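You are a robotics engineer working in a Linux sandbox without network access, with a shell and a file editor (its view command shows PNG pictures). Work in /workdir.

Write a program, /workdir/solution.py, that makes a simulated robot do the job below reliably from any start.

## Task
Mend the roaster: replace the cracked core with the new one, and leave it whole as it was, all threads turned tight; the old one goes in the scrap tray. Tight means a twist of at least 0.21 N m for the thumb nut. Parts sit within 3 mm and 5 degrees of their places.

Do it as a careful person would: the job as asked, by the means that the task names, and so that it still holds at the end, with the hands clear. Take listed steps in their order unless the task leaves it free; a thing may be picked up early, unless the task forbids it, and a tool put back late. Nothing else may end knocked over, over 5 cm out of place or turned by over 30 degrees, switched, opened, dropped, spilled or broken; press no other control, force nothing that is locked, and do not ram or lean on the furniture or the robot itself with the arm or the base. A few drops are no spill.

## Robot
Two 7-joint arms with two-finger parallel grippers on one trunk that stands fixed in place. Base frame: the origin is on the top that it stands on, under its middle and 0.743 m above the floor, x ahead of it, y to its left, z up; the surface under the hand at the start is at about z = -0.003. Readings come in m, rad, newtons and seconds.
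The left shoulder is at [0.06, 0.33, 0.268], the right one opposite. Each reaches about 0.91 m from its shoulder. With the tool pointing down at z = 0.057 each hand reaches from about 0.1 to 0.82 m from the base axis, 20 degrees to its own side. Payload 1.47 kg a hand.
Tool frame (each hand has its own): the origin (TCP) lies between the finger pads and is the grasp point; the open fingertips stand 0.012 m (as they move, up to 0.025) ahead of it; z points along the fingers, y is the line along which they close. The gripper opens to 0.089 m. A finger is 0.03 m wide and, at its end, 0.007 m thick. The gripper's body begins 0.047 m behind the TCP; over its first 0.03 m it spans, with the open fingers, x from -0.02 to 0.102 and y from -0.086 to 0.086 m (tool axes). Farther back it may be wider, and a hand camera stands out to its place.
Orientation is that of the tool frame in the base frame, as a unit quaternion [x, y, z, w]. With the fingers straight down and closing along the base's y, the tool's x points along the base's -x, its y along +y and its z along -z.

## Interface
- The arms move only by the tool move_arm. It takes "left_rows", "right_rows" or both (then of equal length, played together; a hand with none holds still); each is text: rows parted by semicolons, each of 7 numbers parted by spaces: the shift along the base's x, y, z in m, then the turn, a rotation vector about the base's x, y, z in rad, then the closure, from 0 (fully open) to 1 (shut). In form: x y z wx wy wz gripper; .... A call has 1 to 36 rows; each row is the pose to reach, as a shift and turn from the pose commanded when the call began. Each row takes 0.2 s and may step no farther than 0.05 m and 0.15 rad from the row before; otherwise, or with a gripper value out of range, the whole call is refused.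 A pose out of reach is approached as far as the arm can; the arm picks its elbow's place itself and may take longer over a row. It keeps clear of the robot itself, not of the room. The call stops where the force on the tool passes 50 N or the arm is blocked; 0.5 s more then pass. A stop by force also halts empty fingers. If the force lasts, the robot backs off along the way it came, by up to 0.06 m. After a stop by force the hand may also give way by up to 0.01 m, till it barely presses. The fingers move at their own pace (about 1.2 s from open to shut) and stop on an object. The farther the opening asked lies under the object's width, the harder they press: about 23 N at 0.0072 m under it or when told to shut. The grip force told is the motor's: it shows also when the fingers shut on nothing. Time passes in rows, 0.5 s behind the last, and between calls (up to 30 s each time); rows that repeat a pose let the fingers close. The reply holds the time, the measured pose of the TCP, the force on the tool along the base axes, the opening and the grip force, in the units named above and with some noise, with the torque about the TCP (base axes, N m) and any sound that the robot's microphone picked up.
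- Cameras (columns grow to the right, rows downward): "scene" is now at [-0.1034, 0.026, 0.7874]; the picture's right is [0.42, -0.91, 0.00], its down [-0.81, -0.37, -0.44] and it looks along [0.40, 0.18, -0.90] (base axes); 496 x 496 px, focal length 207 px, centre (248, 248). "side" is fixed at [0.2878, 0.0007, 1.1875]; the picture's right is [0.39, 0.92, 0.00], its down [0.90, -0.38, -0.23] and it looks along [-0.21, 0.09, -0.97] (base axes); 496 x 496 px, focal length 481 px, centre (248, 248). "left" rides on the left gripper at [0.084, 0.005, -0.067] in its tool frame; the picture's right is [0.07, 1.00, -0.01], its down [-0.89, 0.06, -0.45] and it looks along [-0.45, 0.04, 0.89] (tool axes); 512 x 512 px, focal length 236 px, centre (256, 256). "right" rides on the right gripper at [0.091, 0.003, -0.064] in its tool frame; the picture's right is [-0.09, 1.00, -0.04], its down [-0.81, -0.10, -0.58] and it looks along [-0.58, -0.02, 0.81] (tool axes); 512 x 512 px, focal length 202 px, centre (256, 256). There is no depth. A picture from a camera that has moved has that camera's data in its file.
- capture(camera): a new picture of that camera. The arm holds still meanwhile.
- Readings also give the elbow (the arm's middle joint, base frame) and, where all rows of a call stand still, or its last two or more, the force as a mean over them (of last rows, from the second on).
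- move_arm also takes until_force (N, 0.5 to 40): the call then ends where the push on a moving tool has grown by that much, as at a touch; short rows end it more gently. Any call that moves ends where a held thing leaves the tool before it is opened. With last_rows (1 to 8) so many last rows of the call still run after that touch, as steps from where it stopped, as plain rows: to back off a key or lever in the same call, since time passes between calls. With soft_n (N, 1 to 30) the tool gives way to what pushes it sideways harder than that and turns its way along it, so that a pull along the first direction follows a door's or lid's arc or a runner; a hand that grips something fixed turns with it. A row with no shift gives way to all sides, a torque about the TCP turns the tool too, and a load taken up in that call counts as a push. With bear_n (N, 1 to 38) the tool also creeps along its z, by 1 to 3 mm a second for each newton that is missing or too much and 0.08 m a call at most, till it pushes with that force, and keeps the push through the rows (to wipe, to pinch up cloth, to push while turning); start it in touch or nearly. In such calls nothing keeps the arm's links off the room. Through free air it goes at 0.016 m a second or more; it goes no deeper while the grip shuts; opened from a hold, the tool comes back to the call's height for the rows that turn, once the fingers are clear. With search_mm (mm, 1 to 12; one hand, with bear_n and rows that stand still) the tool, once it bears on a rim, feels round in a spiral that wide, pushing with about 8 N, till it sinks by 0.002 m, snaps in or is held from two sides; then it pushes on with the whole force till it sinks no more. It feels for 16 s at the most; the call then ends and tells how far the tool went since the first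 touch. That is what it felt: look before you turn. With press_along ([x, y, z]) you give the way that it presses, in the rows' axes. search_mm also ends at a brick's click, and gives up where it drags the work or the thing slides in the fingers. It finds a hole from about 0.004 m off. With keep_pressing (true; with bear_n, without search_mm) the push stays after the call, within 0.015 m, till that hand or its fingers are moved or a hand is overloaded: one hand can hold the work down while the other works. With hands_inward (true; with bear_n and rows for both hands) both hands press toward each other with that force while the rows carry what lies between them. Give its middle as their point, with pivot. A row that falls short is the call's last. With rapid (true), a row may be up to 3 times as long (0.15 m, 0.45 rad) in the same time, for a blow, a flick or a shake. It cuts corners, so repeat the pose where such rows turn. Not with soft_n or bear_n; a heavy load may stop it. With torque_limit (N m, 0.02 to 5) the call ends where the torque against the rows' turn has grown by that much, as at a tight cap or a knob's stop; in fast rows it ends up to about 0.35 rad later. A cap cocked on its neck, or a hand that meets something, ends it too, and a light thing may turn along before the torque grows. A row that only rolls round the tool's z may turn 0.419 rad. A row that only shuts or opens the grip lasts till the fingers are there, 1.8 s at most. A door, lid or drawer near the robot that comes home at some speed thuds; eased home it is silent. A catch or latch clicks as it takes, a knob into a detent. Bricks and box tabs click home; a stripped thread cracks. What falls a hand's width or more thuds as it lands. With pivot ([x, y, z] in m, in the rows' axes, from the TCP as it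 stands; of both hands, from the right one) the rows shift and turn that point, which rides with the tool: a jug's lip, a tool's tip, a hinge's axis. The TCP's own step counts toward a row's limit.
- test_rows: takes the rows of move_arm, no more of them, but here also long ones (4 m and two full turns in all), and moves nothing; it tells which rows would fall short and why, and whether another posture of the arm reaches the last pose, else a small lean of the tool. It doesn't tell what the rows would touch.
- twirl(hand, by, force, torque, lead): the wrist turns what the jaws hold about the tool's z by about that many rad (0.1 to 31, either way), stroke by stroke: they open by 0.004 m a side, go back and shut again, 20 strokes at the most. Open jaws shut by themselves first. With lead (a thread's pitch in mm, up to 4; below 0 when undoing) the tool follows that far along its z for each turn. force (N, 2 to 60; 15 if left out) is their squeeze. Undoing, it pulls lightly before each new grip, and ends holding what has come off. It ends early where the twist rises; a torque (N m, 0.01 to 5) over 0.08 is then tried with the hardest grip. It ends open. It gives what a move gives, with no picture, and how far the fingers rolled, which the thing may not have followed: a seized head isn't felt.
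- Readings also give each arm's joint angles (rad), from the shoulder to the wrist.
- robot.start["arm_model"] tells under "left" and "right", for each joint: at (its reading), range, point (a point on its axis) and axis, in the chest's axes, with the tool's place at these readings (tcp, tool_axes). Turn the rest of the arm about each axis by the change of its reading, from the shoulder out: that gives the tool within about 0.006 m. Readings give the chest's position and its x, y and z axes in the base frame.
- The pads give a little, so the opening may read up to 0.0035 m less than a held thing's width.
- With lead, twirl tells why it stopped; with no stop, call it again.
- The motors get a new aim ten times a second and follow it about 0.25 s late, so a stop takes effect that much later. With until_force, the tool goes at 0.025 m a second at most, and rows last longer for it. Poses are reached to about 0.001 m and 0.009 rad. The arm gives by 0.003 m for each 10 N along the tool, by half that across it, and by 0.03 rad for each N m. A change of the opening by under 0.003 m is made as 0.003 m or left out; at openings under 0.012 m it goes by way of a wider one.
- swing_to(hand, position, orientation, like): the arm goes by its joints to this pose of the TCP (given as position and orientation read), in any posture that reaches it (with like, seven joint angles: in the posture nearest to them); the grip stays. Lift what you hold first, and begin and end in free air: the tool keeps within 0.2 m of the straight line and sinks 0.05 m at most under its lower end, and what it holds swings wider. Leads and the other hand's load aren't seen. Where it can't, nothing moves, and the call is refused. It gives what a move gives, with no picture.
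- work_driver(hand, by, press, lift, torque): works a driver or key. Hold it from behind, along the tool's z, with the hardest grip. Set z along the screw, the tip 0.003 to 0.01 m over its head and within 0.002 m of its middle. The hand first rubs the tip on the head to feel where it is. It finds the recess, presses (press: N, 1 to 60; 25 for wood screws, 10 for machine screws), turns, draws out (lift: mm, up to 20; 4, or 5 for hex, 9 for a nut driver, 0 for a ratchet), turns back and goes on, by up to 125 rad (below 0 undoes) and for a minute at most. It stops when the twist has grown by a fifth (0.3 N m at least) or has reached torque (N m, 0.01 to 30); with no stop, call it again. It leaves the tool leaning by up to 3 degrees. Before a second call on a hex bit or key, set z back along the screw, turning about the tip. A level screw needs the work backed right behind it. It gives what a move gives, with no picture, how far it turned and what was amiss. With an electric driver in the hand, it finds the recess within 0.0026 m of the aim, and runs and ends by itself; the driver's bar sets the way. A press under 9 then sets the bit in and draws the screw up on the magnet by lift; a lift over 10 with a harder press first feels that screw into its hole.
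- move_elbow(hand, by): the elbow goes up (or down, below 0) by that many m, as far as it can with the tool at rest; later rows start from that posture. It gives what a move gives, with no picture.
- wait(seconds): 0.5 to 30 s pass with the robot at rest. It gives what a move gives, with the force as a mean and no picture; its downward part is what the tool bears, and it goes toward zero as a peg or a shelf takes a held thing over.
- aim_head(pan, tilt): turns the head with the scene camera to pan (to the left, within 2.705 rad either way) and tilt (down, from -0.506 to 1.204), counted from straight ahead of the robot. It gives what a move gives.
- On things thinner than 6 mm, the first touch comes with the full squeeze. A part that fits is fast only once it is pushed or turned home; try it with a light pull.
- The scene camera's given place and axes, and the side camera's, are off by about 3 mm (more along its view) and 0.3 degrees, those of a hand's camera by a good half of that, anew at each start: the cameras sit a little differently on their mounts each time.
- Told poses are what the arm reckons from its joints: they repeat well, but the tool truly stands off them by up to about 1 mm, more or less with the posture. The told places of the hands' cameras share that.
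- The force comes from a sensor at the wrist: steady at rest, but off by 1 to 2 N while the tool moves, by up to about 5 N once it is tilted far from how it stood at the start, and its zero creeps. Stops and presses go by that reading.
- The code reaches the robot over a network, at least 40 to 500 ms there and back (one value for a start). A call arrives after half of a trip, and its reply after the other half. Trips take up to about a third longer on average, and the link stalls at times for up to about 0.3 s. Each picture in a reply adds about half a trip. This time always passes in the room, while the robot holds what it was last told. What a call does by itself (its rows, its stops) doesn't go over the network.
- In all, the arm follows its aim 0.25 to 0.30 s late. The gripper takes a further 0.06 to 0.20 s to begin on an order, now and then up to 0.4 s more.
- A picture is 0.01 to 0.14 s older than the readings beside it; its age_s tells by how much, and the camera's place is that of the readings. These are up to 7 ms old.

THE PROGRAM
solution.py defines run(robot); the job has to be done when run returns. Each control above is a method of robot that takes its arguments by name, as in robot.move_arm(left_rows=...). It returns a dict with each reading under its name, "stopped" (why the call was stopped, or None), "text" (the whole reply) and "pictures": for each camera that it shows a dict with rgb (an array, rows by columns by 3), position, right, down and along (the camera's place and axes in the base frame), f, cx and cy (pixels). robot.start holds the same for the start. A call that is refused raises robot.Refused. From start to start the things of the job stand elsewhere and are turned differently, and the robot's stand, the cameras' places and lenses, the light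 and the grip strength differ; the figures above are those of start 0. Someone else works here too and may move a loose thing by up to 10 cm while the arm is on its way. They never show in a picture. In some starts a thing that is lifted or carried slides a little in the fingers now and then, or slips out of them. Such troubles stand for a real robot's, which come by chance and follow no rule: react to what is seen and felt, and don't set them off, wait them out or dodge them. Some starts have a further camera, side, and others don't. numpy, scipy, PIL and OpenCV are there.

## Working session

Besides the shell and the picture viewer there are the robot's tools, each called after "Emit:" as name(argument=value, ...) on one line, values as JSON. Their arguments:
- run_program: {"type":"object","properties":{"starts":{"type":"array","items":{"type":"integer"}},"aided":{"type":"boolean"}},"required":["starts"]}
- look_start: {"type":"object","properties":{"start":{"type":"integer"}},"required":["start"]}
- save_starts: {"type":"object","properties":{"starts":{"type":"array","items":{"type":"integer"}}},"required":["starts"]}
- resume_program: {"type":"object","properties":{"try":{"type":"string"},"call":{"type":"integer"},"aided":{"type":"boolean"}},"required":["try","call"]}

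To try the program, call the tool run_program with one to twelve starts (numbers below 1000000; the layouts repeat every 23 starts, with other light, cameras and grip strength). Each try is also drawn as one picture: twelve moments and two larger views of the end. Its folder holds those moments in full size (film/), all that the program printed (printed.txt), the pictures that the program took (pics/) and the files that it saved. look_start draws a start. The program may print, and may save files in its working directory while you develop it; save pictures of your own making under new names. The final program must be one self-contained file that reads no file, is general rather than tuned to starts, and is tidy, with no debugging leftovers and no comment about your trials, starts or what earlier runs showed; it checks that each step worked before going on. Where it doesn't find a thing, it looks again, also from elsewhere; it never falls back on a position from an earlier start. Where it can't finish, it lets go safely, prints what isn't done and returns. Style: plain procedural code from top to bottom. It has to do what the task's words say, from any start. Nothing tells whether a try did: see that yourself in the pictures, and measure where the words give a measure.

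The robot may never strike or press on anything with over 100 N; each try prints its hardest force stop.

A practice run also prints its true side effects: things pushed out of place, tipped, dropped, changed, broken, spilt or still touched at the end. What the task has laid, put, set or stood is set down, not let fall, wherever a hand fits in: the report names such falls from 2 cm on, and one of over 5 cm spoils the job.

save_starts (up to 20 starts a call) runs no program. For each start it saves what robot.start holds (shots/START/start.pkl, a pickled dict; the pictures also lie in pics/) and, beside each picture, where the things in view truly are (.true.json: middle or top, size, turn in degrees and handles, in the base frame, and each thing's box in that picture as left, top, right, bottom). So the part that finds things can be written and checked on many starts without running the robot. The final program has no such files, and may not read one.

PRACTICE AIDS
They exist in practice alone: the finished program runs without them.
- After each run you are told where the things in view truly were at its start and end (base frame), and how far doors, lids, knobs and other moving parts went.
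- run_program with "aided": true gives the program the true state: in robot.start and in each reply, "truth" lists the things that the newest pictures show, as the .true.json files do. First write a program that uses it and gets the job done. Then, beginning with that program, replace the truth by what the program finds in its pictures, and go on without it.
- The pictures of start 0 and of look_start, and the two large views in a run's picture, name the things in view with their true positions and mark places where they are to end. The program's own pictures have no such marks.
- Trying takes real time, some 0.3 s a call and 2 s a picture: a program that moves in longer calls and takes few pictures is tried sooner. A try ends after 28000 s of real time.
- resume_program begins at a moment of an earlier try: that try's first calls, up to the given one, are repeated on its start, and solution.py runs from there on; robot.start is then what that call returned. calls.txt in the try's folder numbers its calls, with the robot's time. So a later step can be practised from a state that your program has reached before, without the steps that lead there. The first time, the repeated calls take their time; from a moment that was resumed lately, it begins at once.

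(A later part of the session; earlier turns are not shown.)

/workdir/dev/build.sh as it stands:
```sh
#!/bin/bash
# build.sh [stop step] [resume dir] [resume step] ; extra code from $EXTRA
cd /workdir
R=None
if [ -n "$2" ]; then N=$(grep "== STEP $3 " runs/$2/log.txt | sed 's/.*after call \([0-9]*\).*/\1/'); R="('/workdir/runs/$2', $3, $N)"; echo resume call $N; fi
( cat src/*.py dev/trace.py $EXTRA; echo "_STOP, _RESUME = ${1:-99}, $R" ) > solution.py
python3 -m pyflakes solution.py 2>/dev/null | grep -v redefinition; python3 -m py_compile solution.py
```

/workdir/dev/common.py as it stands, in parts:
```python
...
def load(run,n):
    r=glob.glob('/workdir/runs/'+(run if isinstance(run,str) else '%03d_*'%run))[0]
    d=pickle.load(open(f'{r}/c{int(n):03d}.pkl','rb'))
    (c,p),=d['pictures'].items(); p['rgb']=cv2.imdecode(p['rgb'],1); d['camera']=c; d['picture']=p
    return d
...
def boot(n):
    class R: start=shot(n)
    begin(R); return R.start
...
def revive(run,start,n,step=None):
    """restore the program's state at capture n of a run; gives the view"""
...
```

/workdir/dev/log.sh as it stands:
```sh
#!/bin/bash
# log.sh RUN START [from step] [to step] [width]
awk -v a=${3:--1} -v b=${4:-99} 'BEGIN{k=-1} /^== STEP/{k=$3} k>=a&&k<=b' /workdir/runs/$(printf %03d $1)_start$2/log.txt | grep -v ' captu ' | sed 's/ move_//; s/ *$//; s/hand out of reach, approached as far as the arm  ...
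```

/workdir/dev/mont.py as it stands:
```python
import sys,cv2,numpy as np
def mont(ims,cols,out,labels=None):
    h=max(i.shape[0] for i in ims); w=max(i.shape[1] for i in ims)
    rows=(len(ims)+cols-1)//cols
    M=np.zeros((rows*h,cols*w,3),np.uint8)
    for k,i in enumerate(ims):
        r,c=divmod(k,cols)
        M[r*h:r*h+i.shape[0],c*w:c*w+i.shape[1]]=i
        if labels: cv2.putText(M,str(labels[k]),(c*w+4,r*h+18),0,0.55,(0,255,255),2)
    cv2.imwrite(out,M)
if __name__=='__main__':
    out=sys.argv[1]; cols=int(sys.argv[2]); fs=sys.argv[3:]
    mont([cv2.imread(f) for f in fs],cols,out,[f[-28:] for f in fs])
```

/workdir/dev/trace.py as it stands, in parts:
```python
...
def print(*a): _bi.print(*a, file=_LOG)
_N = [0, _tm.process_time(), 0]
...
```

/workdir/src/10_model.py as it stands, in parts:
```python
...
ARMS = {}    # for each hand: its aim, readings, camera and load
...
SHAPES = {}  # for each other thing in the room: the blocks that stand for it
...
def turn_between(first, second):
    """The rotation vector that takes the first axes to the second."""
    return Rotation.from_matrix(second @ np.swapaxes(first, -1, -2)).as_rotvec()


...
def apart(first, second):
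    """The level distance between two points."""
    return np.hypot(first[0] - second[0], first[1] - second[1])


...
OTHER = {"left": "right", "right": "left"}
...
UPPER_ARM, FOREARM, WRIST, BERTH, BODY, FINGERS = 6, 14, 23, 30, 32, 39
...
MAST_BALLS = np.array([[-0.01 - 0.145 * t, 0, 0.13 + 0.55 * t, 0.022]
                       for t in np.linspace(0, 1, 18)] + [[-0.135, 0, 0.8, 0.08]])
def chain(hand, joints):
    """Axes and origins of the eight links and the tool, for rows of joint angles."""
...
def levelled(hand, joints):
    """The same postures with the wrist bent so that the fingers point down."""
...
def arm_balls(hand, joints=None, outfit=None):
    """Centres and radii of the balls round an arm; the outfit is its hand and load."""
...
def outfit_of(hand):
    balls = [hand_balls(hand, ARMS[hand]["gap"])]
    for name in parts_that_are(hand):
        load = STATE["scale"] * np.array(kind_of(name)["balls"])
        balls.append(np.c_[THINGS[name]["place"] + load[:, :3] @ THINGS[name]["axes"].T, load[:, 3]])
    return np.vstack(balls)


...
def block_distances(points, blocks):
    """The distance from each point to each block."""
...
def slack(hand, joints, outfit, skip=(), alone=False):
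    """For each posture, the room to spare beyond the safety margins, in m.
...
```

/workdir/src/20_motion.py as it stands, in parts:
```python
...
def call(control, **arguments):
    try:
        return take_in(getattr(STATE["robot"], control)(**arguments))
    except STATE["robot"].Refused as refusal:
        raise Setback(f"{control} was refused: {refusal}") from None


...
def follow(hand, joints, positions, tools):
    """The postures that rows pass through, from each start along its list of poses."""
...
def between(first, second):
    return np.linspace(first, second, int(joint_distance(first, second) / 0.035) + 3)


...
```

```bash
cd /workdir && tail -n 14 runs/019_start0/calls.txt | cut -c1-250; for s in 0 2 3 13; do echo "** $s"; grep -B3 -A4 "REFUSED" runs/019_start$s/log.txt | grep -v "Setback\|captu\|fit " | awk '/^#[0-9]/{print $1,$3,$4,$5,$6,$10,$11; next}{print substr($0,1,50)}' | uniq | head -n $([ $s = 0 ] && echo 6 || echo 34); done
```

```text
207 386.6 s capture
208 389.0 s move_arm
209 391.0 s swing_to
210 393.0 s swing_to
211 393.3 s capture
212 395.4 s move_arm
213 395.8 s capture
214 397.3 s move_arm
215 400.3 s move_arm
216 402.5 s move_arm
217 404.4 s move_arm
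218 407.0 s move_arm
219 409.5 s swing_to
220 412.2 s swing_to
** 0
  plan right tray room 0.001 lean 0.00 stroke -0.0
#219 swing r [0.3042,-0.2549,0.6841] y2.39 q[-0.24,-0.18,0.07,0.76,0.5,2.34,-2.17] dq0.03
#220 swing r [0.2396,-0.445,0.7424] y1.43 q[-0.53,-0.09,-0.62,0.38,0.7,2.42,-1.94] dq0.20
#  REFUSED swing_to was refused: it found no way t
  plan right midway room 0.010 lean 0.00 stroke 0.
#  REFUSED swing_to was refused: it found no way t
** 2
  plan left aside room 0.023 lean 0.00 stroke -5.2
#119 swing r [-0.1817,-0.2823,0.4607] y1.99 q[2.11,-0.76,0.39,1.91,0.28,1.94,0.52] dq0.06
#120 swing l [0.1638,-0.0765,0.4453] y1.29 q[0.44,-0.18,0.76,1.55,0.12,1.73,2.5] dq0.01
#  REFUSED swing_to was refused: it found no way t
  plan left aside room 0.022 lean 0.00 stroke -5.2
#121 swing l [0.2927,0.1373,0.6776] y1.61 q[-0.7,-0.58,0.41,1.14,0.72,2.06,1.85] dq0.02
#  REFUSED swing_to was refused: it found no way t
  plan left aside room 0.023 lean 0.00 stroke -5.2
#122 swing l [0.2157,0.2435,0.6461] y2.55 q[-1.79,-0.59,0.23,0.7,0.87,2.89,1.81] dq0.01
#123 swing l [0.1412,0.2373,0.6833] y-2.94 q[-1.77,-0.81,0.1,0.62,0.2,2.65,1.91] dq0.01
#  REFUSED swing_to was refused: it found no way t
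  plan left aside room 0.017 lean 0.00 stroke -5.2
#124 swing r [-0.1612,-0.4909,0.2392] y2.59 q[2.7,-1.07,0.76,2.56,0.65,1.52,0.5] dq0.02
#  REFUSED swing_to was refused: it found no way t
  plan left aside room 0.025 lean 0.00 stroke -5.2
#  REFUSED swing_to was refused: it found no way t
  plan left aside room 0.023 lean 0.00 stroke -5.2
#125 swing l [0.028,0.1419,0.6496] y-2.08 q[-1.95,-0.96,-0.06,0.75,-0.48,2.65,1.78] dq0.02
#126 swing l [0.0392,-0.0312,0.5649] y-1.19 q[-2.1,-1.11,-0.2,0.89,-1.19,2.65,1.68] dq0.03
--
#171 swing l [0.1747,0.043,0.6237] y-1.47 q[-2.62,-0.13,-2.24,0.58,-0.17,2.47,-0.18] dq0.06
#172 swing l [0.209,-0.0553,0.5826] y-2.22 q[-2.39,-0.54,-1.34,0.53,-1.24,2.51,-0.72] dq0.03
#173 swing l [0.2347,-0.1625,0.4897] y-2.74 q[-2.15,-0.87,-0.88,0.4,-1.9,2.47,-1.24] dq0.46
#  REFUSED swing_to was refused: it found no way t
  plan left aside room 0.025 lean 0.00 stroke -0.0
#174 swing l [0.0327,0.0128,0.5807] y1.92 q[-2.11,-0.87,-0.4,0.92,-1.27,2.82,-1.71] dq0.02
#175 swing l [0.1211,0.2215,0.6018] y1.69 q[-2.03,-1.09,0.28,1.2,-0.34,2.68,-0.44] dq0.05
** 3
  plan right loose room 0.025 lean 0.00 stroke 0.0
#246 swing l [0.3606,0.0821,0.093] y-2.26 q[-0.76,-0.22,1.46,2.5,0.35,0.71,-1.83] dq0.08
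#247 swing l [0.2859,-0.0778,0.4729] y2.77 q[-0.39,0.41,2.01,1.49,-0.72,1.76,-2.02] dq0.01
#  REFUSED swing_to was refused: it found no way t
  plan right loose room 0.025 lean 0.00 stroke 0.0
#248 swing l [0.3293,0.1977,0.6339] y-2.94 q[-1.2,-0.09,1.71,0.69,-0.22,2.4,-2.58] dq0.06
#249 swing l [0.4081,0.2497,0.5525] y-2.50 q[-1.9,-0.26,1.95,0.86,-0.05,2.34,-2.48] dq0.10
** 13
#231 move_ l [0.1964,-0.1011,0.2512] y-1.86 err[0.,1.2,0.9]t0/0.2 
  plan left aside room 0.025 lean 0.00 stroke -0.0
#232 swing l [0.1965,-0.1002,0.4417] y-1.85 q[-0.2,0.32,1.77,1.43,-0.32,1.77,-0.34] dq0.01
#  REFUSED swing_to was refused: it found no way t
  plan left aside room 0.025 lean 0.00 stroke -0.0
#233 swing l [0.1973,-0.1005,0.5226] y-1.85 q[0.44,0.36,1.28,0.91,-0.39,2.09,-0.35] dq0.02
#234 swing l [0.1704,-0.0687,0.3261] y-0.43 q[0.21,-0.18,1.03,1.83,0.07,1.56,0.78] dq0.03
```

```bash
cd /workdir && grep -h -B1 "passed its limit\|was blocked" runs/01[3-9]_start*/log.txt | grep -v "^Setback\|^--" | cut -c1-210 | head -30; grep -h "swing" runs/019_start*/log.txt | grep -o "dq[0-9.]*" | sed 's/dq//' | sort -n | awk '{a[NR]=$1} END{print NR, a[int(NR*.5)], a[int(NR*.9)], a[int(NR*.97)], a[NR]}'
```

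```text
#33 62.5 move_arm right [0.1513,-0.1167,0.0665] yaw1.53 F[-2.2,-3.1,41.3] M[-0.24,0.38,-0.04] g0.0211/23.0   
#34 63.7 move_arm right [0.152,-0.1153,0.0662] yaw1.53 F[-0.4,-1.6,2.3] M[0.05,0.01,0.03] g0.0211/22.6 {'until_force': 3} stopped in row 1 (right hand): the force on the tool passed its limit at 62 N (the readi
#16 34.6 swing l [-0.2851,0.1081,0.457] y-0.35 F[-0.2,-0.1,0.] Mz-0.01 g0.0888/0 q[2.23,-0.15,0.29,1.53,0.05,1.75,2.19] dq0.08   
#17 36.2 swing l [-0.4057,-0.0069,0.308] y-0.37 F[2.,-0.3,-0.9] Mz0.0 g0.0888/0 q[2.58,0.37,-0.11,1.33,0.1,1.47,2.09] dq0.17  stopped (left hand): the force on the tool passed its limit at 136 N (the readings a
    raise Setback(f"the {hand} arm was {reply['stopped']}")
<run_path>.Setback: the left arm was stopped (left hand): the force on the tool passed its limit at 136 N (the readings are from after the stop); the commanded pose is now the measured one
  plan right None room 0.025
#686 1116.0 swing l cpu10.0 [0.0177,0.1094,0.3504] y-0.09 F[-0.1,0.2,-0.5] Mz-0.01 g0.014/0 q[0.48,-1.25,0.54,2.33,0.55,1.92,0.8] dq0.87  stopped (left hand): the arm was blocked; the commanded pose is now the 
406 0.03 0.09 0.14 0.87
```

```bash
cd /workdir && cat > dev/x_swing.py <<'E'
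def do_step(name, goal):
    dice = np.random.default_rng(5); data = []
    for n in range(420):
        hand = 'left' if n < 300 else 'right'
        outfit = outfit_of(hand); now = ARMS[hand]['joints'].copy()
        for _ in range(400):
            t = now + dice.normal(size=7) * dice.uniform(0.15, 0.9) * np.array([1, .6, 1, .7, 0, 0, 1.5])
            if dice.random() < 0.3:
                t = now + (np.array([0.6, 0.0, 0.7, 1.8, 0, 0, 0]) * [1, 1, 1, 1, 1, 1, 1] - now) * dice.uniform(0.2, 1) + dice.normal(size=7) * 0.25
            t = levelled(hand, t[None])[0]
            if t[3] < 0.6: continue
            path = between(now, t); ax, o = chain(hand, path); tcp = o[:, 8]
            if tcp[:, 2].min() < min(tcp[0, 2], tcp[-1, 2]) - 0.035 or cdist(tcp, np.linspace(tcp[0], tcp[-1], 12)).min(1).max() > 0.16: continue
            room = slack(hand, path, outfit)
            if room[3:].min(initial=1) > min(0.025, room[0]) and room[-1] > 0.03: break
        else: continue
        ax, o = chain(hand, t); t0 = _N[2]
        try:
            r = call("swing_to", hand=hand, position=o[0, 8].round(5).tolist(), orientation=Rotation.from_matrix(ax[0, 8]).as_quat().round(6).tolist(), like=t.round(4).tolist())
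            res = r['stopped'] or 'ok'
        except Setback as e: res = str(e)
        data.append((hand, now, t, ARMS[hand]['joints'].copy(), ARMS[OTHER[hand]]['joints'].copy(), res, _N[2] - t0))
        _pk.dump(data, open('swings.pkl', 'wb'))
    raise SystemExit
E
EXTRA=dev/x_swing.py dev/build.sh 99 019_start13 0
```

```text
resume call 14
```

Emit:
resume_program(try="019_start13", call=14, aided=true)

```text
start 13: the program ran to its end; ended at 838 s after 420 calls; force stops 0; side effects: none; picture: runs/020_start13/film.png
truly, at the start (base frame, m): roaster base middle [0.172, -0.162, 0.091], turned -107.0 degrees; new core middle [0.004, 0.176, 0.06], turned -44.0 degrees; roaster jacket middle [0.178, -0.164, 0.112], turned -107.0 degrees; clamp yoke middle [0.178, -0.164, 0.17], turned -107.0 degrees; roaster lid middle [0.178, -0.164, 0.209], turned -107.0 degrees; thumb nut middle [0.2, -0.09, 0.184], turned -107.0 degrees; thumb nut middle [0.156, -0.238, 0.184], turned -107.0 degrees; scrap tray top [0.126, -0.533, -0.001], turned -89.0 degrees; leaflet middle [0.444, -0.108, 0.123], turned -101.0 degrees; scrap tray middle [0.126, -0.533, 0.009], turned -89.0 degrees
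truly, at the end (base frame, m): roaster base middle [0.172, -0.162, 0.091], turned -107.0 degrees; new core middle [0.004, 0.176, 0.06], turned -44.0 degrees; roaster jacket middle [0.178, -0.164, 0.112], turned -107.0 degrees; clamp yoke middle [0.178, -0.164, 0.17], turned -107.0 degrees; roaster lid middle [0.178, -0.164, 0.209], turned -107.0 degrees; thumb nut middle [0.2, -0.09, 0.184], turned -107.0 degrees; thumb nut middle [0.156, -0.238, 0.184], turned -107.0 degrees; scrap tray top [0.126, -0.533, -0.001], turned -89.0 degrees
```

```bash
cd /workdir && cat > dev/t_sw.py <<'E'
exec(open('/workdir/dev/common.py').read())
revive(19,13,0,0)
D=pickle.load(open('/workdir/runs/020_start13/swings.pkl','rb'))
import collections
print(collections.Counter(d[5][:70] for d in D))
rows=[]
for h,a,b,e,oj,res,dt in D:
    ARMS[OTHER[h]]['joints']=oj
    P=between(a,b); ax,o=chain(h,P); tcp=o[:,8]; lean=np.arccos(np.clip(-ax[:,8,2,2],-1,1))
    f=dict(room=slack(h,P,outfit_of(h)).min(),lean=lean.max(),dev=cdist(tcp,np.linspace(tcp[0],tcp[-1],12)).min(1).max(),sink=min(tcp[0,2],tcp[-1,2])-tcp[:,2].min(),zmax=tcp[:,2].max(),sh=apart(tcp.T,ARMS[h]['shoulder']).min(),dq=np.abs(e-b).max(),dt=dt)
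    rows.append(list(f.values()))
    if res!='ok' or f['dq']>0.2: print(h[0],res[:30] if res=='ok' else res[22:44],a.round(2),b.round(2),' '.join(f'{k}{v:.2f}' for k,v in f.items()))
print(np.percentile(rows,[0,10,50,90,100],axis=0))
E
python3 dev/t_sw.py | sed 's/  */ /g' | head -60
```

```text
Counter({'ok': 419, 'swing_to was refused: it found no way there; nothing moved': 1})
l ok [ 0.65 -0.02 0.59 1.7 0.01 1.46 0.1 ] [ 0.87 -0.05 0.16 1.53 0.01 1.66 -0.36] room0.08 lean0.00 dev0.01 sink0.00 zmax0.42 sh0.45 dq0.33 dt1.60
l ok [ 0.72 0.21 0.38 1.33 -0.08 1.62 0.74] [ 0.69 -0.03 -0.09 0.63 -0. 2.54 -0.73] room0.04 lean0.02 dev0.06 sink0.00 zmax0.64 sh0.25 dq0.31 dt2.70
l ok [ 0.24 0.06 0.98 1.35 -0.05 1.76 0.24] [-0.16 0.02 1.33 0.79 -0.03 2.34 1.41] room0.08 lean0.01 dev0.02 sink0.00 zmax0.61 sh0.32 dq0.44 dt3.10
l ok [ 1.74 -0.11 -0.07 1. -0.01 2.26 -0.64] [ 1.77 -0.04 -0.73 0.85 -0.03 2.32 -0.9 ] room0.04 lean0.01 dev0.02 sink0.00 zmax0.61 sh0.31 dq0.38 dt1.70
l ok [ 0.6 -0.13 0.54 1.73 0.06 1.52 -1.4 ] [ 0.9 0.05 0.4 1.64 -0.02 1.45 -0.93] room0.07 lean0.01 dev0.00 sink0.00 zmax0.38 sh0.44 dq0.24 dt1.60
l ok [ 0.13 -0.18 0.44 1.6 0.08 1.71 0.08] [ 0.17 -0.03 0.91 1.7 0.02 1.46 -0.18] room0.05 lean0.02 dev0.02 sink0.00 zmax0.44 sh0.41 dq0.22 dt2.40
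l ok [ 0.37 -0.06 0.66 1.52 0.03 1.66 -0.51] [-0.12 0.02 1.59 1.01 -0.02 2.13 0.16] room0.08 lean0.02 dev0.02 sink0.00 zmax0.56 sh0.38 dq0.72 dt2.10
l ok [ 1. -0.16 0.19 1.66 0.03 1.63 -0.25] [ 0.76 0. 0.65 1.78 -0. 1.36 0.12] room0.06 lean0.02 dev0.01 sink0.00 zmax0.42 sh0.42 dq0.32 dt1.60
l ok [-0.21 -0.56 0.61 1.78 0.32 1.83 1.29] [-0.73 -0.92 0.76 1.39 0.83 2.31 -0.05] room0.04 lean0.06 dev0.03 sink0.00 zmax0.51 sh0.32 dq0.24 dt2.40
l ok [ 0.76 0.04 0.88 1.28 -0.04 1.84 1.52] [ 1.33 0.01 0.17 1.21 -0. 1.92 0.44] room0.05 lean0.01 dev0.00 sink0.00 zmax0.50 sh0.43 dq0.66 dt2.20
l ok [ 1.45 -0.04 -0.81 0.86 -0.04 2.31 -1.3 ] [ 1.28 -0.02 0.07 1.13 0. 2.03 -1.16] room0.04 lean0.01 dev0.03 sink0.00 zmax0.60 sh0.32 dq0.44 dt3.00
l ok [ 0.42 0.05 0.5 0.9 -0.04 2.19 -0.09] [ 0.54 0.05 1.03 0.72 -0.06 2.4 0.46] room0.08 lean0.01 dev0.02 sink0.00 zmax0.62 sh0.31 dq0.25 dt1.90
l ok [ 0.77 0.04 0.78 0.71 -0.04 2.4 0.45] [ 0.97 0.01 0.52 1.04 -0.01 2.1 0.92] room0.07 lean0.00 dev0.01 sink0.00 zmax0.62 sh0.31 dq0.23 dt1.60
l ok [ 0.81 0.18 0.91 1.26 -0.15 1.77 -0.07] [ 0.84 -0.02 0.42 1.83 0.01 1.33 0.21] room0.07 lean0.02 dev0.02 sink0.00 zmax0.45 sh0.47 dq0.28 dt1.70
l ok [ 0.74 0.01 0.55 1.65 -0. 1.48 -0.06] [ 1.77 -0.02 0.04 1.56 0. 1.59 -0.23] room0.03 lean0.00 dev0.02 sink0.00 zmax0.40 sh0.46 dq0.79 dt3.10
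r ok [ 1.01 -0.11 -0.08 1.49 -0. 1.75 -0.69] [ 0.71 0.03 0.11 1.46 -0. 1.65 -0.41] room0.06 lean0.01 dev0.00 sink0.00 zmax0.46 sh0.42 dq0.23 dt2.10
r ok [ 1.62 0.02 -0.44 1.74 0.01 1.39 1.52] [ 1.16 -0.02 -0.02 2.11 -0. 1.05 1.37] room0.05 lean0.01 dev0.01 sink0.00 zmax0.32 sh0.46 dq0.41 dt1.70
r it found no way there; [ 0.23 -0.43 0.36 1.66 0.16 1.88 0.27] [ 0.36 -1.16 -0.12 1.56 -0.29 2.72 1.17] room0.04 lean0.13 dev0.06 sink0.00 zmax0.56 sh0.03 dq0.90 dt0.00
r ok [ 0.4 -0.69 -0.51 1.24 -0.51 2.46 -0.26] [ 0.94 -1.06 -0.72 1.36 -1.04 2.42 -1.31] room0.06 lean0.03 dev0.02 sink0.00 zmax0.58 sh0.23 dq0.35 dt3.30
r ok [ 0.56 0. 0.59 1.5 -0. 1.65 0.29] [ 0.25 -0.04 0.78 1.73 0.02 1.44 0.72] room0.05 lean0.01 dev0.00 sink0.00 zmax0.41 sh0.46 dq0.25 dt1.60
[[ 0.0252 0.0008 0.0009 0. 0.1417 0.0324 0.0021 0. ]
 [ 0.0328 0.0029 0.0032 0. 0.3732 0.2408 0.0059 1.4 ]
 [ 0.0523 0.0083 0.0109 0. 0.4737 0.3917 0.0257 1.8 ]
 [ 0.0811 0.0402 0.0365 0. 0.6102 0.4808 0.1285 2.6 ]
 [ 0.0914 0.2452 0.15 0.0235 0.666 0.5349 0.9041 25. ]]
```

```bash
cd /workdir && cat dev/t_route.py; dev/log.sh 19 2 2 3 200 | awk '/^#[0-9]/{n=substr($1,2)+0} (n>=141&&n<=152)||(n>=164&&n<=171)' | awk '/^#[0-9]/{print $1,$3,$4,$5,$6,$10,$11; next}{print substr($0,1,80)}' | grep -v "  fit"; dev/log.sh 19 13 6 6 200 | awk '/^#[0-9]/{n=substr($1,2)+0} (n>=300&&n<=313)' | awk '/^#[0-9]/{print $1,$3,$4,$5,$6,$10,$11; next}{print substr($0,1,80)}' | grep -v "  fit"; dev/log.sh 19 13 11 11 200 | awk '/^#[0-9]/{n=substr($1,2)+0} (n>=671&&n<=716)' | awk '/^#[0-9]/{print $1,$3,$4,$5,$6,$10,$11; next}{print substr($0,1,80)}' | head -60
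```

```text
exec(open('/workdir/dev/common.py').read())
out=[];T=0
for (s,k),h,g,A,Th in pickle.load(open('/workdir/dev/routes.pkl','rb')):
    revive(18,s,0,k); ARMS.update(A); THINGS.clear(); THINGS.update(Th); t=time.time()
    r=find_route(h,g,True); T+=time.time()-t
    out.append('-' if r is None else '%d/%.1f'%(len(r),np.linalg.norm(np.diff([ARMS[h]['joints'],*r],axis=0)*JOINT_WEIGHTS,axis=1).sum()))
print(' '.join(out),round(T))
#141 l [0.1777,-0.1458,0.2447] y1.18 F[0.1,-0.1,-0.1]  
#143 l [0.1781,-0.1455,0.2448] y1.18 F[0.3,-0.1,0.1]  
#144 l [0.1788,-0.1454,0.2203] y1.18 F[0.1,-0.1,0.1]  
#145 l [0.1788,-0.1455,0.2206] y1.18 F[0.1,-0.1,0.2]  
#146 l [0.1786,-0.1457,0.2316] y1.18 F[-0.1,0.1,-0.6] until=9.0 
#147 l [0.1782,-0.1455,0.2807] y1.18 F[0.3,-0.2,-0.6]  
  plan left aside room 0.023 lean 0.00 stroke -0.0 [0.275,0.2,-0.005]
Setback: the left arm finds no clear route.
  plan left aside room 0.024 lean 0.00 stroke -0.0 [0.275,0.2,-0.005]
Setback: the left arm finds no clear route.
  plan left aside room 0.025 lean 0.00 stroke -0.0 [0.275,0.2,-0.005]
Setback: the left arm finds no clear route.
  plan left aside room 0.025 lean 0.00 stroke -0.0 [0.275,0.2,-0.005]
Setback: the left arm finds no clear route.
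  plan left aside room 0.011 lean 0.00 stroke -0.0 [0.205,0.13,-0.005]
#148 swing l cpu5.4 [0.1779,-0.1449,0.3212] g0.0205/28 q[-2.7,-0.06,-2.23,1.73,-0.05,1.38,2.54]
#149 swing l [0.2045,0.1306,0.132] y2.36 q[-2.84,0.86,-2.46,2.89,0.58,1.06,2.83] dq0.02
#151 l [0.2043,0.1301,0.1321] y2.36 F[0.2,-0.2,-0.4]  
#152 l [0.2049,0.1305,0.0474] y2.36 F[0.2,-0.2,-0.3] until=3.0 
#164 l [0.1655,-0.0867,0.177] y-1.34 F[0.,0.2,0.1]  
#165 l [0.1656,-0.0867,0.1769] y-1.34 F[-0.,0.2,0.2]  
#166 l [0.166,-0.0869,0.2024] y-1.34 F[0.2,0.1,-0.7] until=9.0 
#167 l [0.1653,-0.0863,0.2367] y-1.34 F[0.4,-0.1,-0.9]  
  plan left aside room 0.015 lean 0.00 stroke -0.0 [0.24,0.25,-0.005]
Setback: the left arm finds no clear route.
#168 l [0.1655,-0.0863,0.2671] y-1.34 F[0.3,0.1,-0.9] until=9.0 
  plan left aside room 0.015 lean 0.00 stroke -0.0 [0.24,0.25,-0.005]
Setback: the left arm finds no clear route.
  plan left aside room 0.025 lean 0.00 stroke -0.0 [0.34,-0.315,-0.005]
#169 swing r cpu2.7 [-0.2143,-0.3657,0.2815] g0.0376/0 q[2.,-1.18,0.75,2.42,0.69,1.73,0.5]
#170 swing l [0.1456,-0.0881,0.4797] y-1.52 q[-2.67,0.05,-2.26,1.34,0.,1.85,-0.17] dq0.01
#171 swing l [0.1747,0.043,0.6237] y-1.47 q[-2.62,-0.13,-2.24,0.58,-0.17,2.47,-0.18] dq0.06
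#300 swing r [0.007,0.1795,0.2857] y-2.75 q[1.04,0.14,0.68,1.74,-0.1,1.29,-1.79] dq0.03
#301 swing r [0.0055,0.1788,0.2051] y-2.75 q[1.05,0.2,0.68,1.91,-0.15,1.08,-1.75] dq0.04
#303 r [0.0035,0.1767,0.1607] y-2.75 F[0.,-0.1,0.4]  
#305 r [0.0026,0.1766,0.1618] y-2.75 F[0.3,-0.4,0.3]  
#306 r [0.0035,0.1763,0.1165] y-2.75 F[0.4,-0.1,0.4]  
#307 r [0.0035,0.1765,0.1168] y-2.75 F[0.3,-0.8,0.6]  
#308 r [0.0034,0.1765,0.1219] y-2.75 F[-0.1,-0.9,-3.6] until=9.0 
#309 r [0.0034,0.1761,0.2065] y-2.75 F[-0.5,0.,-3.3]  
  plan right seated room 0.025 lean 0.00 stroke -0.0 [0.178,-0.164,0.027]
Setback: the left arm cannot get out of the way.
  plan right midway room 0.025 lean 0.00 stroke -0.0 [0.135,0.17,-0.004]
#310 swing l [-0.3469,0.2313,0.2598] y-0.87 q[2.17,-0.25,0.67,2.15,0.17,1.19,1.9] dq0.06
#311 swing r [0.1357,0.1704,0.3365] y-3.14 q[0.92,0.11,0.55,1.61,-0.06,1.44,-1.68] dq0.01
#312 swing r [0.135,0.1706,0.2058] y3.14 q[0.91,0.17,0.55,1.93,-0.1,1.07,-1.64] dq0.01
#671 l [0.2446,0.025,0.0987] y1.57 F[-0.1,0.2,-0.3] stopped in
Setback: the left arm was stopped in row 5 (left hand): the held thing left the 
== LOST second nut [0.245,0.025,0.072] [([0.2, -0.09, 0.183], 0), ([0.265, 0.019
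#672 l [0.2447,0.0247,0.099] y1.57 F[0.2,0.1,-0.1]  
  plan left None room 0.025
#673 swing l [0.2981,0.0334,0.2698] y1.18 q[-0.18,-0.56,0.88,2.23,0.44,1.32,1.68] dq0.02
#675 l [0.2056,0.0719,0.2699] y1.18 F[0.3,0.2,-0.2]  
   find second nut False
   fallen second nut False
  plan left None room 0.025
#677 swing l cpu3.5 [0.238,0.1397,0.2697] g0.014/0 q[-0.09,-1.,0.61,2.52,0.5,1.53,0.64]
#679 l [0.1993,0.2319,0.2696] y0.39 F[0.4,0.,-0.1]  
   find second nut False
   fallen second nut False
  plan right None room 0.025
#681 swing r cpu3.7 [-0.2507,-0.3394,0.4818] g0.0439/0 q[-2.03,1.2,-2.64,1.64,0.87,2.4,2.37]
#682 swing r [0.0948,-0.1403,0.2699] y-0.78 q[-2.5,1.2,-2.72,2.65,0.4,1.65,1.62] dq0.02
#684 r [0.1655,-0.0686,0.2702] y-0.78 F[-0.4,0.1,0.6]  
   find second nut False
   fallen second nut False
  plan right None room 0.025
#686 swing l cpu10.0 [0.0177,0.1094,0.3504] g0.014/0 q[0.48,-1.25,0.54,2.33,0.55,1.92,0.8]
Setback: the left arm was stopped (left hand): the arm was blocked; the commande
  plan right None room 0.025
#687 swing r [0.1901,-0.0047,0.2699] y-1.57 q[-2.61,0.51,-2.6,2.33,0.27,1.28,2.51] dq0.02
#689 r [0.2892,-0.0045,0.2695] y-1.57 F[-0.5,0.,0.4] left forearm
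   find second nut False
   fallen second nut False
  plan right None room 0.025
#691 swing l cpu4.0 [0.0184,0.1099,0.6104] g0.014/0 q[0.32,-0.55,0.52,1.11,0.43,2.44,1.02]
#692 swing l [-0.3344,0.2176,0.5027] y-0.61 q[0.2,-1.18,0.35,1.13,1.62,2.82,1.36] dq0.08
#693 swing l [-0.2547,0.0351,0.3327] y-0.62 q[0.25,-1.45,0.81,1.78,1.22,2.27,0.81] dq0.04
#694 swing r [0.3143,0.1553,0.2701] y1.57 q[-2.56,-0.29,-2.54,1.61,-0.17,1.3,-0.37] dq0.05
#696 r [0.2154,0.1545,0.2695] y1.57 F[-0.3,-0.2,0.2]  
   find second nut False
   fallen second nut False
  plan right None room 0.025
#698 swing r cpu3.1 [0.2221,-0.1321,0.2695] g0.0439/0 q[-2.69,0.84,-2.83,2.56,0.24,1.4,-0.55]
#700 r [0.1298,-0.0932,0.2697] y1.18 F[0.4,-0.1,0.3]  
   find second nut False
   fallen second nut False
  plan right None room 0.025
#702 swing l cpu5.6 [-0.2539,0.0349,0.4129] g0.014/0 q[0.27,-1.15,0.86,1.53,1.06,2.23,0.93]
#703 swing l [-0.3987,0.1782,0.3859] y-1.71 q[0.96,-0.21,1.7,1.53,0.2,1.58,0.96] dq0.03
#704 swing l [-0.3614,0.4027,0.5241] y-2.32 q[1.29,-0.23,1.72,1.07,0.25,2.02,0.81] dq0.05
#705 swing r [0.0795,0.1802,0.2698] y-3.14 q[-2.32,-0.15,-2.38,1.78,-0.11,1.25,-1.53] dq0.04
#707 r [0.0802,0.0791,0.2701] y3.14 F[-0.4,-0.1,0.2]  
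   find second nut False
   fallen second nut False
  plan right None room 0.024
#709 swing r cpu3.8 [0.277,0.0538,0.2702] g0.0439/0 q[-2.57,0.13,-2.68,2.05,0.07,1.21,-2.14]
#711 r [0.2753,-0.0453,0.2701] y3.14 F[-0.2,-0.2,0.6]  
   find second nut False
   fallen second nut False
  plan right None room 0.025
#713 swing r cpu3.5 [-0.0164,-0.1928,0.2699] g0.0439/0 q[-1.82,1.35,-2.78,2.7,0.36,1.76,1.87]
#715 r [0.0224,-0.0998,0.2699] y-0.39 F[-0.2,0.3,0.4]  
   find second nut False
   fallen second nut True [0.0843,-0.1162,0.0132] err[-115.7,-26.2,-161.8] tilt 
   fit second nut loose 0.68 d[-0.,-0.2,1.3] err[-115.7,-26.4,-160.5] tilt 0/90.
```

```bash
cd /workdir && grep "^#686\|^#689" runs/019_start13/log.txt | cut -c1-500; cat > dev/t1.py <<'E'
exec(open('/workdir/dev/common.py').read())
v=revive(19,13,688)
d=load('019_start13',688); print({k:v for k,v in d.items() if 'hardest' in k or 'stops' in k})
print(np.array(SHAPES['walls']),np.array(SHAPES['table']))
h='left'; q=ARMS[h]['joints']; print(q)
c,r=arm_balls(h); c=c[0]
for n,b in SHAPES.items():
    D=block_distances(c,b).min(1)-r; print(n,D[6:].argmin()+6,D[6:].min(), c[D[6:].argmin()+6])
D=cdist(c,MAST_BALLS[:,:3])-MAST_BALLS[:,3]-r[:,None]; print('mast',D.min(),np.unravel_index(D.argmin(),D.shape))
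D=cdist(c[WRIST:],c[:FOREARM])-r[WRIST:,None]-r[:FOREARM]; print('own',D.min())
ARMS['right']['joints']=load('019_start13',685)['ARMS']['right']['joints']
c2,r2=arm_balls('right'); D=cdist(c,c2[0])-r2-r[:,None]; print('other',D.min(),np.unravel_index(D.argmin(),D.shape))
E
python3 dev/t1.py; ls runs/019_start13/film
```

```text
#686 1116.0 swing l cpu10.0 [0.0177,0.1094,0.3504] y-0.09 F[-0.1,0.2,-0.5] Mz-0.01 g0.014/0 q[0.48,-1.25,0.54,2.33,0.55,1.92,0.8] dq0.87  stopped (left hand): the arm was blocked; the commanded pose is now the measured one {'the left forearm leant on something, up to 65 N': ''}
#689 1121.0 move_ r [0.2892,-0.0045,0.2695] y-1.57 F[-0.5,0.,0.4] Mz0.01 g0.0439/0   {'the left forearm leant on something, up to 18 N': ''}
{}
[[ 1.0616 -0.2102 -0.0611  0.5     2.      0.     -1.      2.    ]
 [ 0.3041  0.9582 -0.0611  2.      0.5     0.     -1.      2.    ]] [[ 0.2357 -0.1597 -0.0611  0.3575  0.59    0.3    -1.     -0.004 ]]
[ 0.485 -1.253  0.532  2.328  0.55   1.922  0.803]
table 7 0.217076815366745 [0.0266 0.2664 0.2681]
walls 17 -0.040935245037078856 [-0.1518  0.4731  0.433 ]
feet 43 0.20255817198753356 [0.0265 0.0985 0.332 ]
tray 43 0.6181292953491211 [0.0265 0.0985 0.332 ]
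mast 0.06573967877290693 (np.int64(30), np.int64(9))
own 0.09908321159775885
other 0.0943862343340991 (np.int64(31), np.int64(30))
00_0s.png
01_43s.png
02_74s.png
03_122s.png
04_194s.png
05_270s.png
06_420s.png
07_551s.png
08_681s.png
09_844s.png
10_987s.png
11_1183s.png
```

View /workdir/runs/019_start13/film.png

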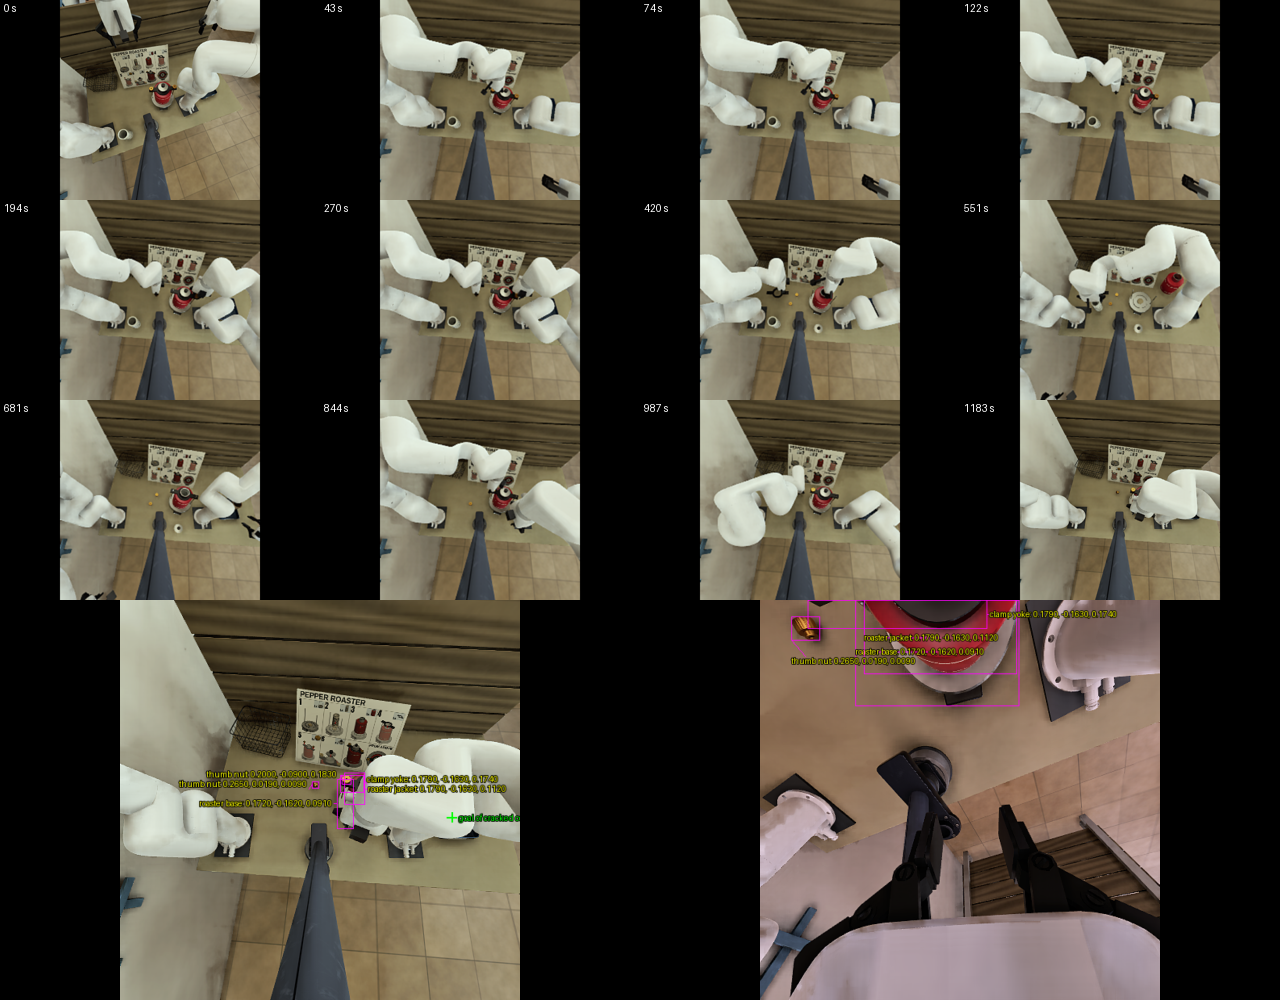

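```bash
cd /workdir && cat > dev/t_drift.py <<'E'
exec(open('/workdir/dev/common.py').read())
import re
out=[]
for run,s in [(19,0),(19,2),(19,3),(19,13),(18,17),(18,21),(18,7)]:
    boot(s); r='%03d_start%d'%(run,s); last={}
    for l in open(f'/workdir/runs/{r}/log.txt'):
        m=re.match(r'#(\d+) \S+ (\w+) (\w)',l)
        if not m or m[3]=='s': continue
        h={'l':'left','r':'right'}[m[3]]
        if m[2]=='swing': last[h]=np.array(eval(re.search(r' q(\[.*?\])',l)[1])); n0=int(m[1])
        elif m[2]=='captu' and h in last:
            d=pickle.load(open(f'/workdir/runs/{r}/c{int(m[1]):03d}.pkl','rb')); A=d['ARMS'][h]; q0=last[h].copy(); q0[6]=A['joints'][6]
            ax,o=chain(h,q0); sw,_=follow(h,q0,np.array([[o[0,8],A['position']]]),np.array([[ax[0,8],A['tool']]]))
            e=np.linalg.norm(chain(h,sw[0,-1])[1][0,4]-chain(h,A['joints'])[1][0,4])
            out.append((e,s,int(m[1]),int(m[1])-n0,A['position']-o[0,8],last[h],sw[0,-1],A['joints'],h))
print(np.percentile([o[0] for o in out],[50,75,90,97,100]))
seen=set()
for o in sorted(out,key=lambda o:-o[0]):
    if (o[1],o[2]-o[3]) in seen: continue
    seen.add((o[1],o[2]-o[3]))
    if len(seen)<14: print(round(o[0],3),o[8][0],*o[1:4],o[4].round(2),o[5][:4].round(2),o[6][:4].round(2),o[7][:4].round(2))
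pickle.dump(out,open('/workdir/dev/drift.pkl','wb'))
E
python3 dev/t_drift.py | sed 's/  */ /g'
```

```text
[0.001 0.0034 0.009 0.0522 0.1106]
0.111 r 2 730 100 [-0. 0. 0.] [ 1.93 -1.55 -0.58 2.69] [ 1.82 -1.48 -0.55 2.7 ] [ 1.48 -1.31 -0.44 2.73]
0.095 r 13 126 50 [ 0. 0. -0.06] [ 0.91 -1.34 -0.07 2.77] [ 0.76 -1.42 -0. 2.96] [ 0.46 -1.44 0.19 2.95]
0.062 l 3 486 106 [ 0. -0. 0.] [0.34 0.51 1.18 1.61] [0.33 0.53 1.21 1.59] [0.25 0.78 1.49 1.56]
0.021 r 2 920 3 [ 0.09 0.04 -0. ] [-0.53 -1.35 -0.49 2.65] [-0.34 -1.22 -0.33 2.69] [-0.41 -1.2 -0.3 2.69]
0.021 l 13 532 95 [0. 0. 0.] [ 1.16 -0.11 0.09 2.06] [ 1.15 -0.12 0.09 2.06] [ 0.6 -0.14 0.61 2.06]
0.02 l 0 11 3 [-0.07 -0.07 0. ] [-0.11 -1.07 0.61 2.54] [ 0.05 -1.13 0.74 2.47] [-0.01 -1.17 0.76 2.46]
0.018 r 2 874 3 [-0.09 -0.04 -0. ] [ 1.61 -0.75 -0.48 2.47] [ 1.66 -1.01 -0.28 2.64] [ 1.59 -1. -0.24 2.64]
0.018 l 0 6 3 [-0.09 -0.04 0. ] [ 0. -0.99 0.62 2.52] [ 0.21 -1.13 0.69 2.51] [ 0.16 -1.17 0.7 2.5 ]
0.017 l 17 295 201 [ 0. 0. -0.06] [ 1.58 0.18 -0.26 1.85] [ 1.6 0.21 -0.25 1.97] [ 1.85 0.24 -0.53 1.96]
0.016 r 2 791 49 [ 0. -0. -0.05] [ 2.49 -1.27 -0.82 2.5 ] [ 2.45 -1.3 -0.92 2.6 ] [ 2.42 -1.25 -0.92 2.61]
0.016 r 2 45 35 [ 0. -0. -0.06] [ 0.64 -1.15 0.05 2.78] [ 0.63 -1.17 0.08 2.94] [ 0.58 -1.17 0.13 2.94]
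0.015 r 13 701 3 [-0.09 0.04 -0. ] [-2.69 0.84 -2.83 2.56] [-2.51 0.95 -2.69 2.57] [-2.57 0.97 -2.65 2.57]
0.015 l 0 15 3 [-0.09 0.04 0. ] [-0.48 -0.91 -0.17 2.62] [-0.67 -1.06 -0.32 2.65] [-0.61 -1.08 -0.35 2.64]
```

```bash
cd /workdir && cat > dev/t1.py <<'E'
exec(open('/workdir/dev/common.py').read())
v=revive(19,13,685); h='left'; q0=ARMS[h]['joints']; print(q0,slack(h,q0,outfit_of(h)), ARMS[h]['position'])
q1=np.array([0.485,-1.253,0.532,2.328,0.55,1.922,0.803]); d=q1-q0; print(d)
for t in np.arange(0,3.1,.25):
    q=q0+d*t; c,r=arm_balls(h,q); print(t,q.round(2),chain(h,q)[1][0,8].round(2),(block_distances(c[0],SHAPES['walls']).min(1)-r).min().round(3))
E
python3 dev/t1.py
```

```text
[-0.024 -1.253  0.34   2.691  0.326  1.681  0.513] [0.039] [0.1997 0.2317 0.2699]
[ 0.509  0.     0.192 -0.363  0.224  0.241  0.29 ]
0.0 [-0.02 -1.25  0.34  2.69  0.33  1.68  0.51] [0.2  0.23 0.27] 0.069
0.25 [ 0.1  -1.25  0.39  2.6   0.38  1.74  0.59] [0.17 0.19 0.29] 0.04
0.5 [ 0.23 -1.25  0.44  2.51  0.44  1.8   0.66] [0.13 0.15 0.32] 0.011
0.75 [ 0.36 -1.25  0.48  2.42  0.49  1.86  0.73] [0.08 0.12 0.34] -0.016
1.0 [ 0.48 -1.25  0.53  2.33  0.55  1.92  0.8 ] [0.02 0.11 0.35] -0.041
1.25 [ 0.61 -1.25  0.58  2.24  0.61  1.98  0.88] [-0.05  0.11  0.36] -0.064
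1.5 [ 0.74 -1.25  0.63  2.15  0.66  2.04  0.95] [-0.11  0.13  0.37] -0.086
1.75 [ 0.87 -1.25  0.68  2.06  0.72  2.1   1.02] [-0.18  0.17  0.38] -0.105
2.0 [ 0.99 -1.25  0.72  1.96  0.77  2.16  1.09] [-0.23  0.22  0.38] -0.122
2.25 [ 1.12 -1.25  0.77  1.87  0.83  2.22  1.17] [-0.27  0.29  0.37] -0.136
2.5 [ 1.25 -1.25  0.82  1.78  0.89  2.28  1.24] [-0.29  0.37  0.37] -0.149
2.75 [ 1.38 -1.25  0.87  1.69  0.94  2.34  1.31] [-0.29  0.45  0.36] -0.179
3.0 [ 1.5  -1.25  0.92  1.6   1.    2.4   1.38] [-0.28  0.54  0.36] -0.208
```

```bash
cd /workdir && cat >> dev/t1.py <<'E'
ax,o=chain(h,np.array([q0,q1])); sw,_=follow(h,q0,o[None,:,8],ax[None,:,8]); print('least',sw[0,-1], 'lean',np.arccos(-ax[1,8,2,2]))
D=pickle.load(open('/workdir/runs/020_start13/swings.pkl','rb'))
X=[];y=[]
for hh,a,b,e,oj,res,dt in D[1:]:
    if res=='ok':
        ax,o=chain(hh,between(a,e)); X.append([np.abs(e-a).max(),np.abs(e-a)[:4].max(),np.linalg.norm(np.diff(o[:,8],axis=0),axis=1).sum(),np.linalg.norm(turn_between(ax[:-1,8],ax[1:,8]),axis=1).sum(),np.linalg.norm(np.diff(o[:,4],axis=0),axis=1).sum(),dt])
X=np.array(X); print(np.corrcoef(X.T)[-1]); print(X[np.argsort(X[:,-1])][::22].round(2))
E
python3 dev/t1.py | tail -n 22
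```

```text
3.0 [ 1.5  -1.25  0.92  1.6   1.    2.4   1.38] [-0.28  0.54  0.36] -0.208
least [ 0.2519 -1.3804  0.5374  2.3021  0.6302  2.0581  0.6202] lean 0.03898113435887839
[0.72   0.5026 0.4652 0.5635 0.3183 1.    ]
[[0.12 0.12 0.07 0.09 0.04 1.2 ]
 [0.21 0.05 0.02 0.2  0.   1.3 ]
 [0.24 0.24 0.09 0.31 0.02 1.4 ]
 [0.43 0.38 0.05 0.61 0.05 1.5 ]
 [0.4  0.3  0.17 0.73 0.01 1.5 ]
 [0.48 0.48 0.09 0.46 0.07 1.6 ]
 [0.35 0.23 0.08 0.37 0.   1.6 ]
 [0.54 0.54 0.21 0.57 0.1  1.7 ]
 [0.5  0.5  0.21 0.34 0.08 1.7 ]
 [0.47 0.23 0.14 0.91 0.02 1.8 ]
 [0.6  0.6  0.35 0.07 0.18 1.9 ]
 [0.88 0.33 0.2  0.82 0.1  2.  ]
 [0.12 0.1  0.08 0.04 0.01 2.1 ]
 [1.08 0.08 0.06 0.95 0.01 2.2 ]
 [0.86 0.86 0.31 0.65 0.07 2.3 ]
 [0.47 0.32 0.24 0.04 0.06 2.4 ]
 [1.28 1.28 0.13 0.91 0.15 2.5 ]
 [1.39 0.53 0.07 1.28 0.03 2.6 ]
 [0.92 0.92 0.54 0.71 0.06 2.8 ]]
```

```bash
cd /workdir && cp -r src /tmp/src_019 && cat > dev/x_swing.py <<'E'
def do_step(name, goal):
    dice = np.random.default_rng(7); data = []
    for n in range(260):
        hand = 'left' if n % 20 < 10 else 'right'
        outfit = outfit_of(hand); now = ARMS[hand]['joints'].copy()
        for k in range(1500):
            t = now + dice.normal(size=7) * dice.uniform(0.4, 1.0) * np.array([1, .7, 1, .8, 0, 0, 1.5])
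            t = levelled(hand, t[None])[0]
            if t[3] < 0.6 or abs(t[1]) < 0.1 or abs(t[2]) > 2.1 or np.abs(t - now)[:4].max() < (0.6 if k < 1000 else 0.2) or np.abs(t - now)[:6].max() > 1.6: continue
            if slack(hand, t, outfit)[0] < 0.012: continue
            path = between(now, t); ax, o = chain(hand, path); tcp = o[:, 8]
            if tcp[:, 2].min() < min(tcp[0, 2], tcp[-1, 2]) - 0.035 or cdist(tcp, np.linspace(tcp[0], tcp[-1], 12)).min(1).max() > 0.16 or tcp[:, 2].min() < 0.24: continue
            if n % 3 == 0 and k < 700 and min(apart(tcp.T, ARMS[hand]['shoulder']).min(), apart(tcp.T, [-0.05, 0]).min()) > 0.17: continue
            room = slack(hand, path, outfit); c, r = arm_balls(hand, path)
            if room[3:].min(initial=1) > min(0.008, room[0]) and (block_distances(c[-1, 14:], SHAPES['walls']).min(1) - r[14:]).min() > 0.04: break
        else: continue
        ax, o = chain(hand, t); t0 = _N[2]
        try:
            r = call("swing_to", hand=hand, position=o[0, 8].round(5).tolist(), orientation=Rotation.from_matrix(ax[0, 8]).as_quat().round(6).tolist(), like=t.round(4).tolist())
            res = r['stopped'] or 'ok'
        except Setback as e: res = str(e)
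        data.append((hand, now, t, ARMS[hand]['joints'].copy(), ARMS[OTHER[hand]]['joints'].copy(), res, _N[2] - t0))
        _pk.dump(data, open('swings.pkl', 'wb'))
    raise SystemExit
E
EXTRA=dev/x_swing.py dev/build.sh 99 019_start13 0
```

```text
resume call 14
```

Emit:
resume_program(try="019_start13", call=14, aided=true)

```text
start 13: the program ran to its end; ended at 662 s after 258 calls; force stops 0; side effects: none; picture: runs/021_start13/film.png
truly, at the start (base frame, m): roaster base middle [0.172, -0.162, 0.091], turned -107.0 degrees; new core middle [0.004, 0.176, 0.06], turned -44.0 degrees; roaster jacket middle [0.178, -0.164, 0.112], turned -107.0 degrees; clamp yoke middle [0.178, -0.164, 0.17], turned -107.0 degrees; roaster lid middle [0.178, -0.164, 0.209], turned -107.0 degrees; thumb nut middle [0.2, -0.09, 0.184], turned -107.0 degrees; thumb nut middle [0.156, -0.238, 0.184], turned -107.0 degrees; scrap tray top [0.126, -0.533, -0.001], turned -89.0 degrees; leaflet middle [0.444, -0.108, 0.123], turned -101.0 degrees; scrap tray middle [0.126, -0.533, 0.009], turned -89.0 degrees
truly, at the end (base frame, m): roaster base middle [0.172, -0.162, 0.091], turned -107.0 degrees; new core middle [0.004, 0.176, 0.06], turned -44.0 degrees; roaster jacket middle [0.178, -0.164, 0.112], turned -107.0 degrees; clamp yoke middle [0.178, -0.164, 0.17], turned -107.0 degrees; roaster lid middle [0.178, -0.164, 0.209], turned -107.0 degrees; thumb nut middle [0.2, -0.09, 0.184], turned -107.0 degrees; thumb nut middle [0.156, -0.238, 0.184], turned -107.0 degrees; scrap tray top [0.126, -0.533, -0.001], turned -89.0 degrees; scrap tray middle [0.126, -0.533, 0.009], turned -89.0 degrees
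```

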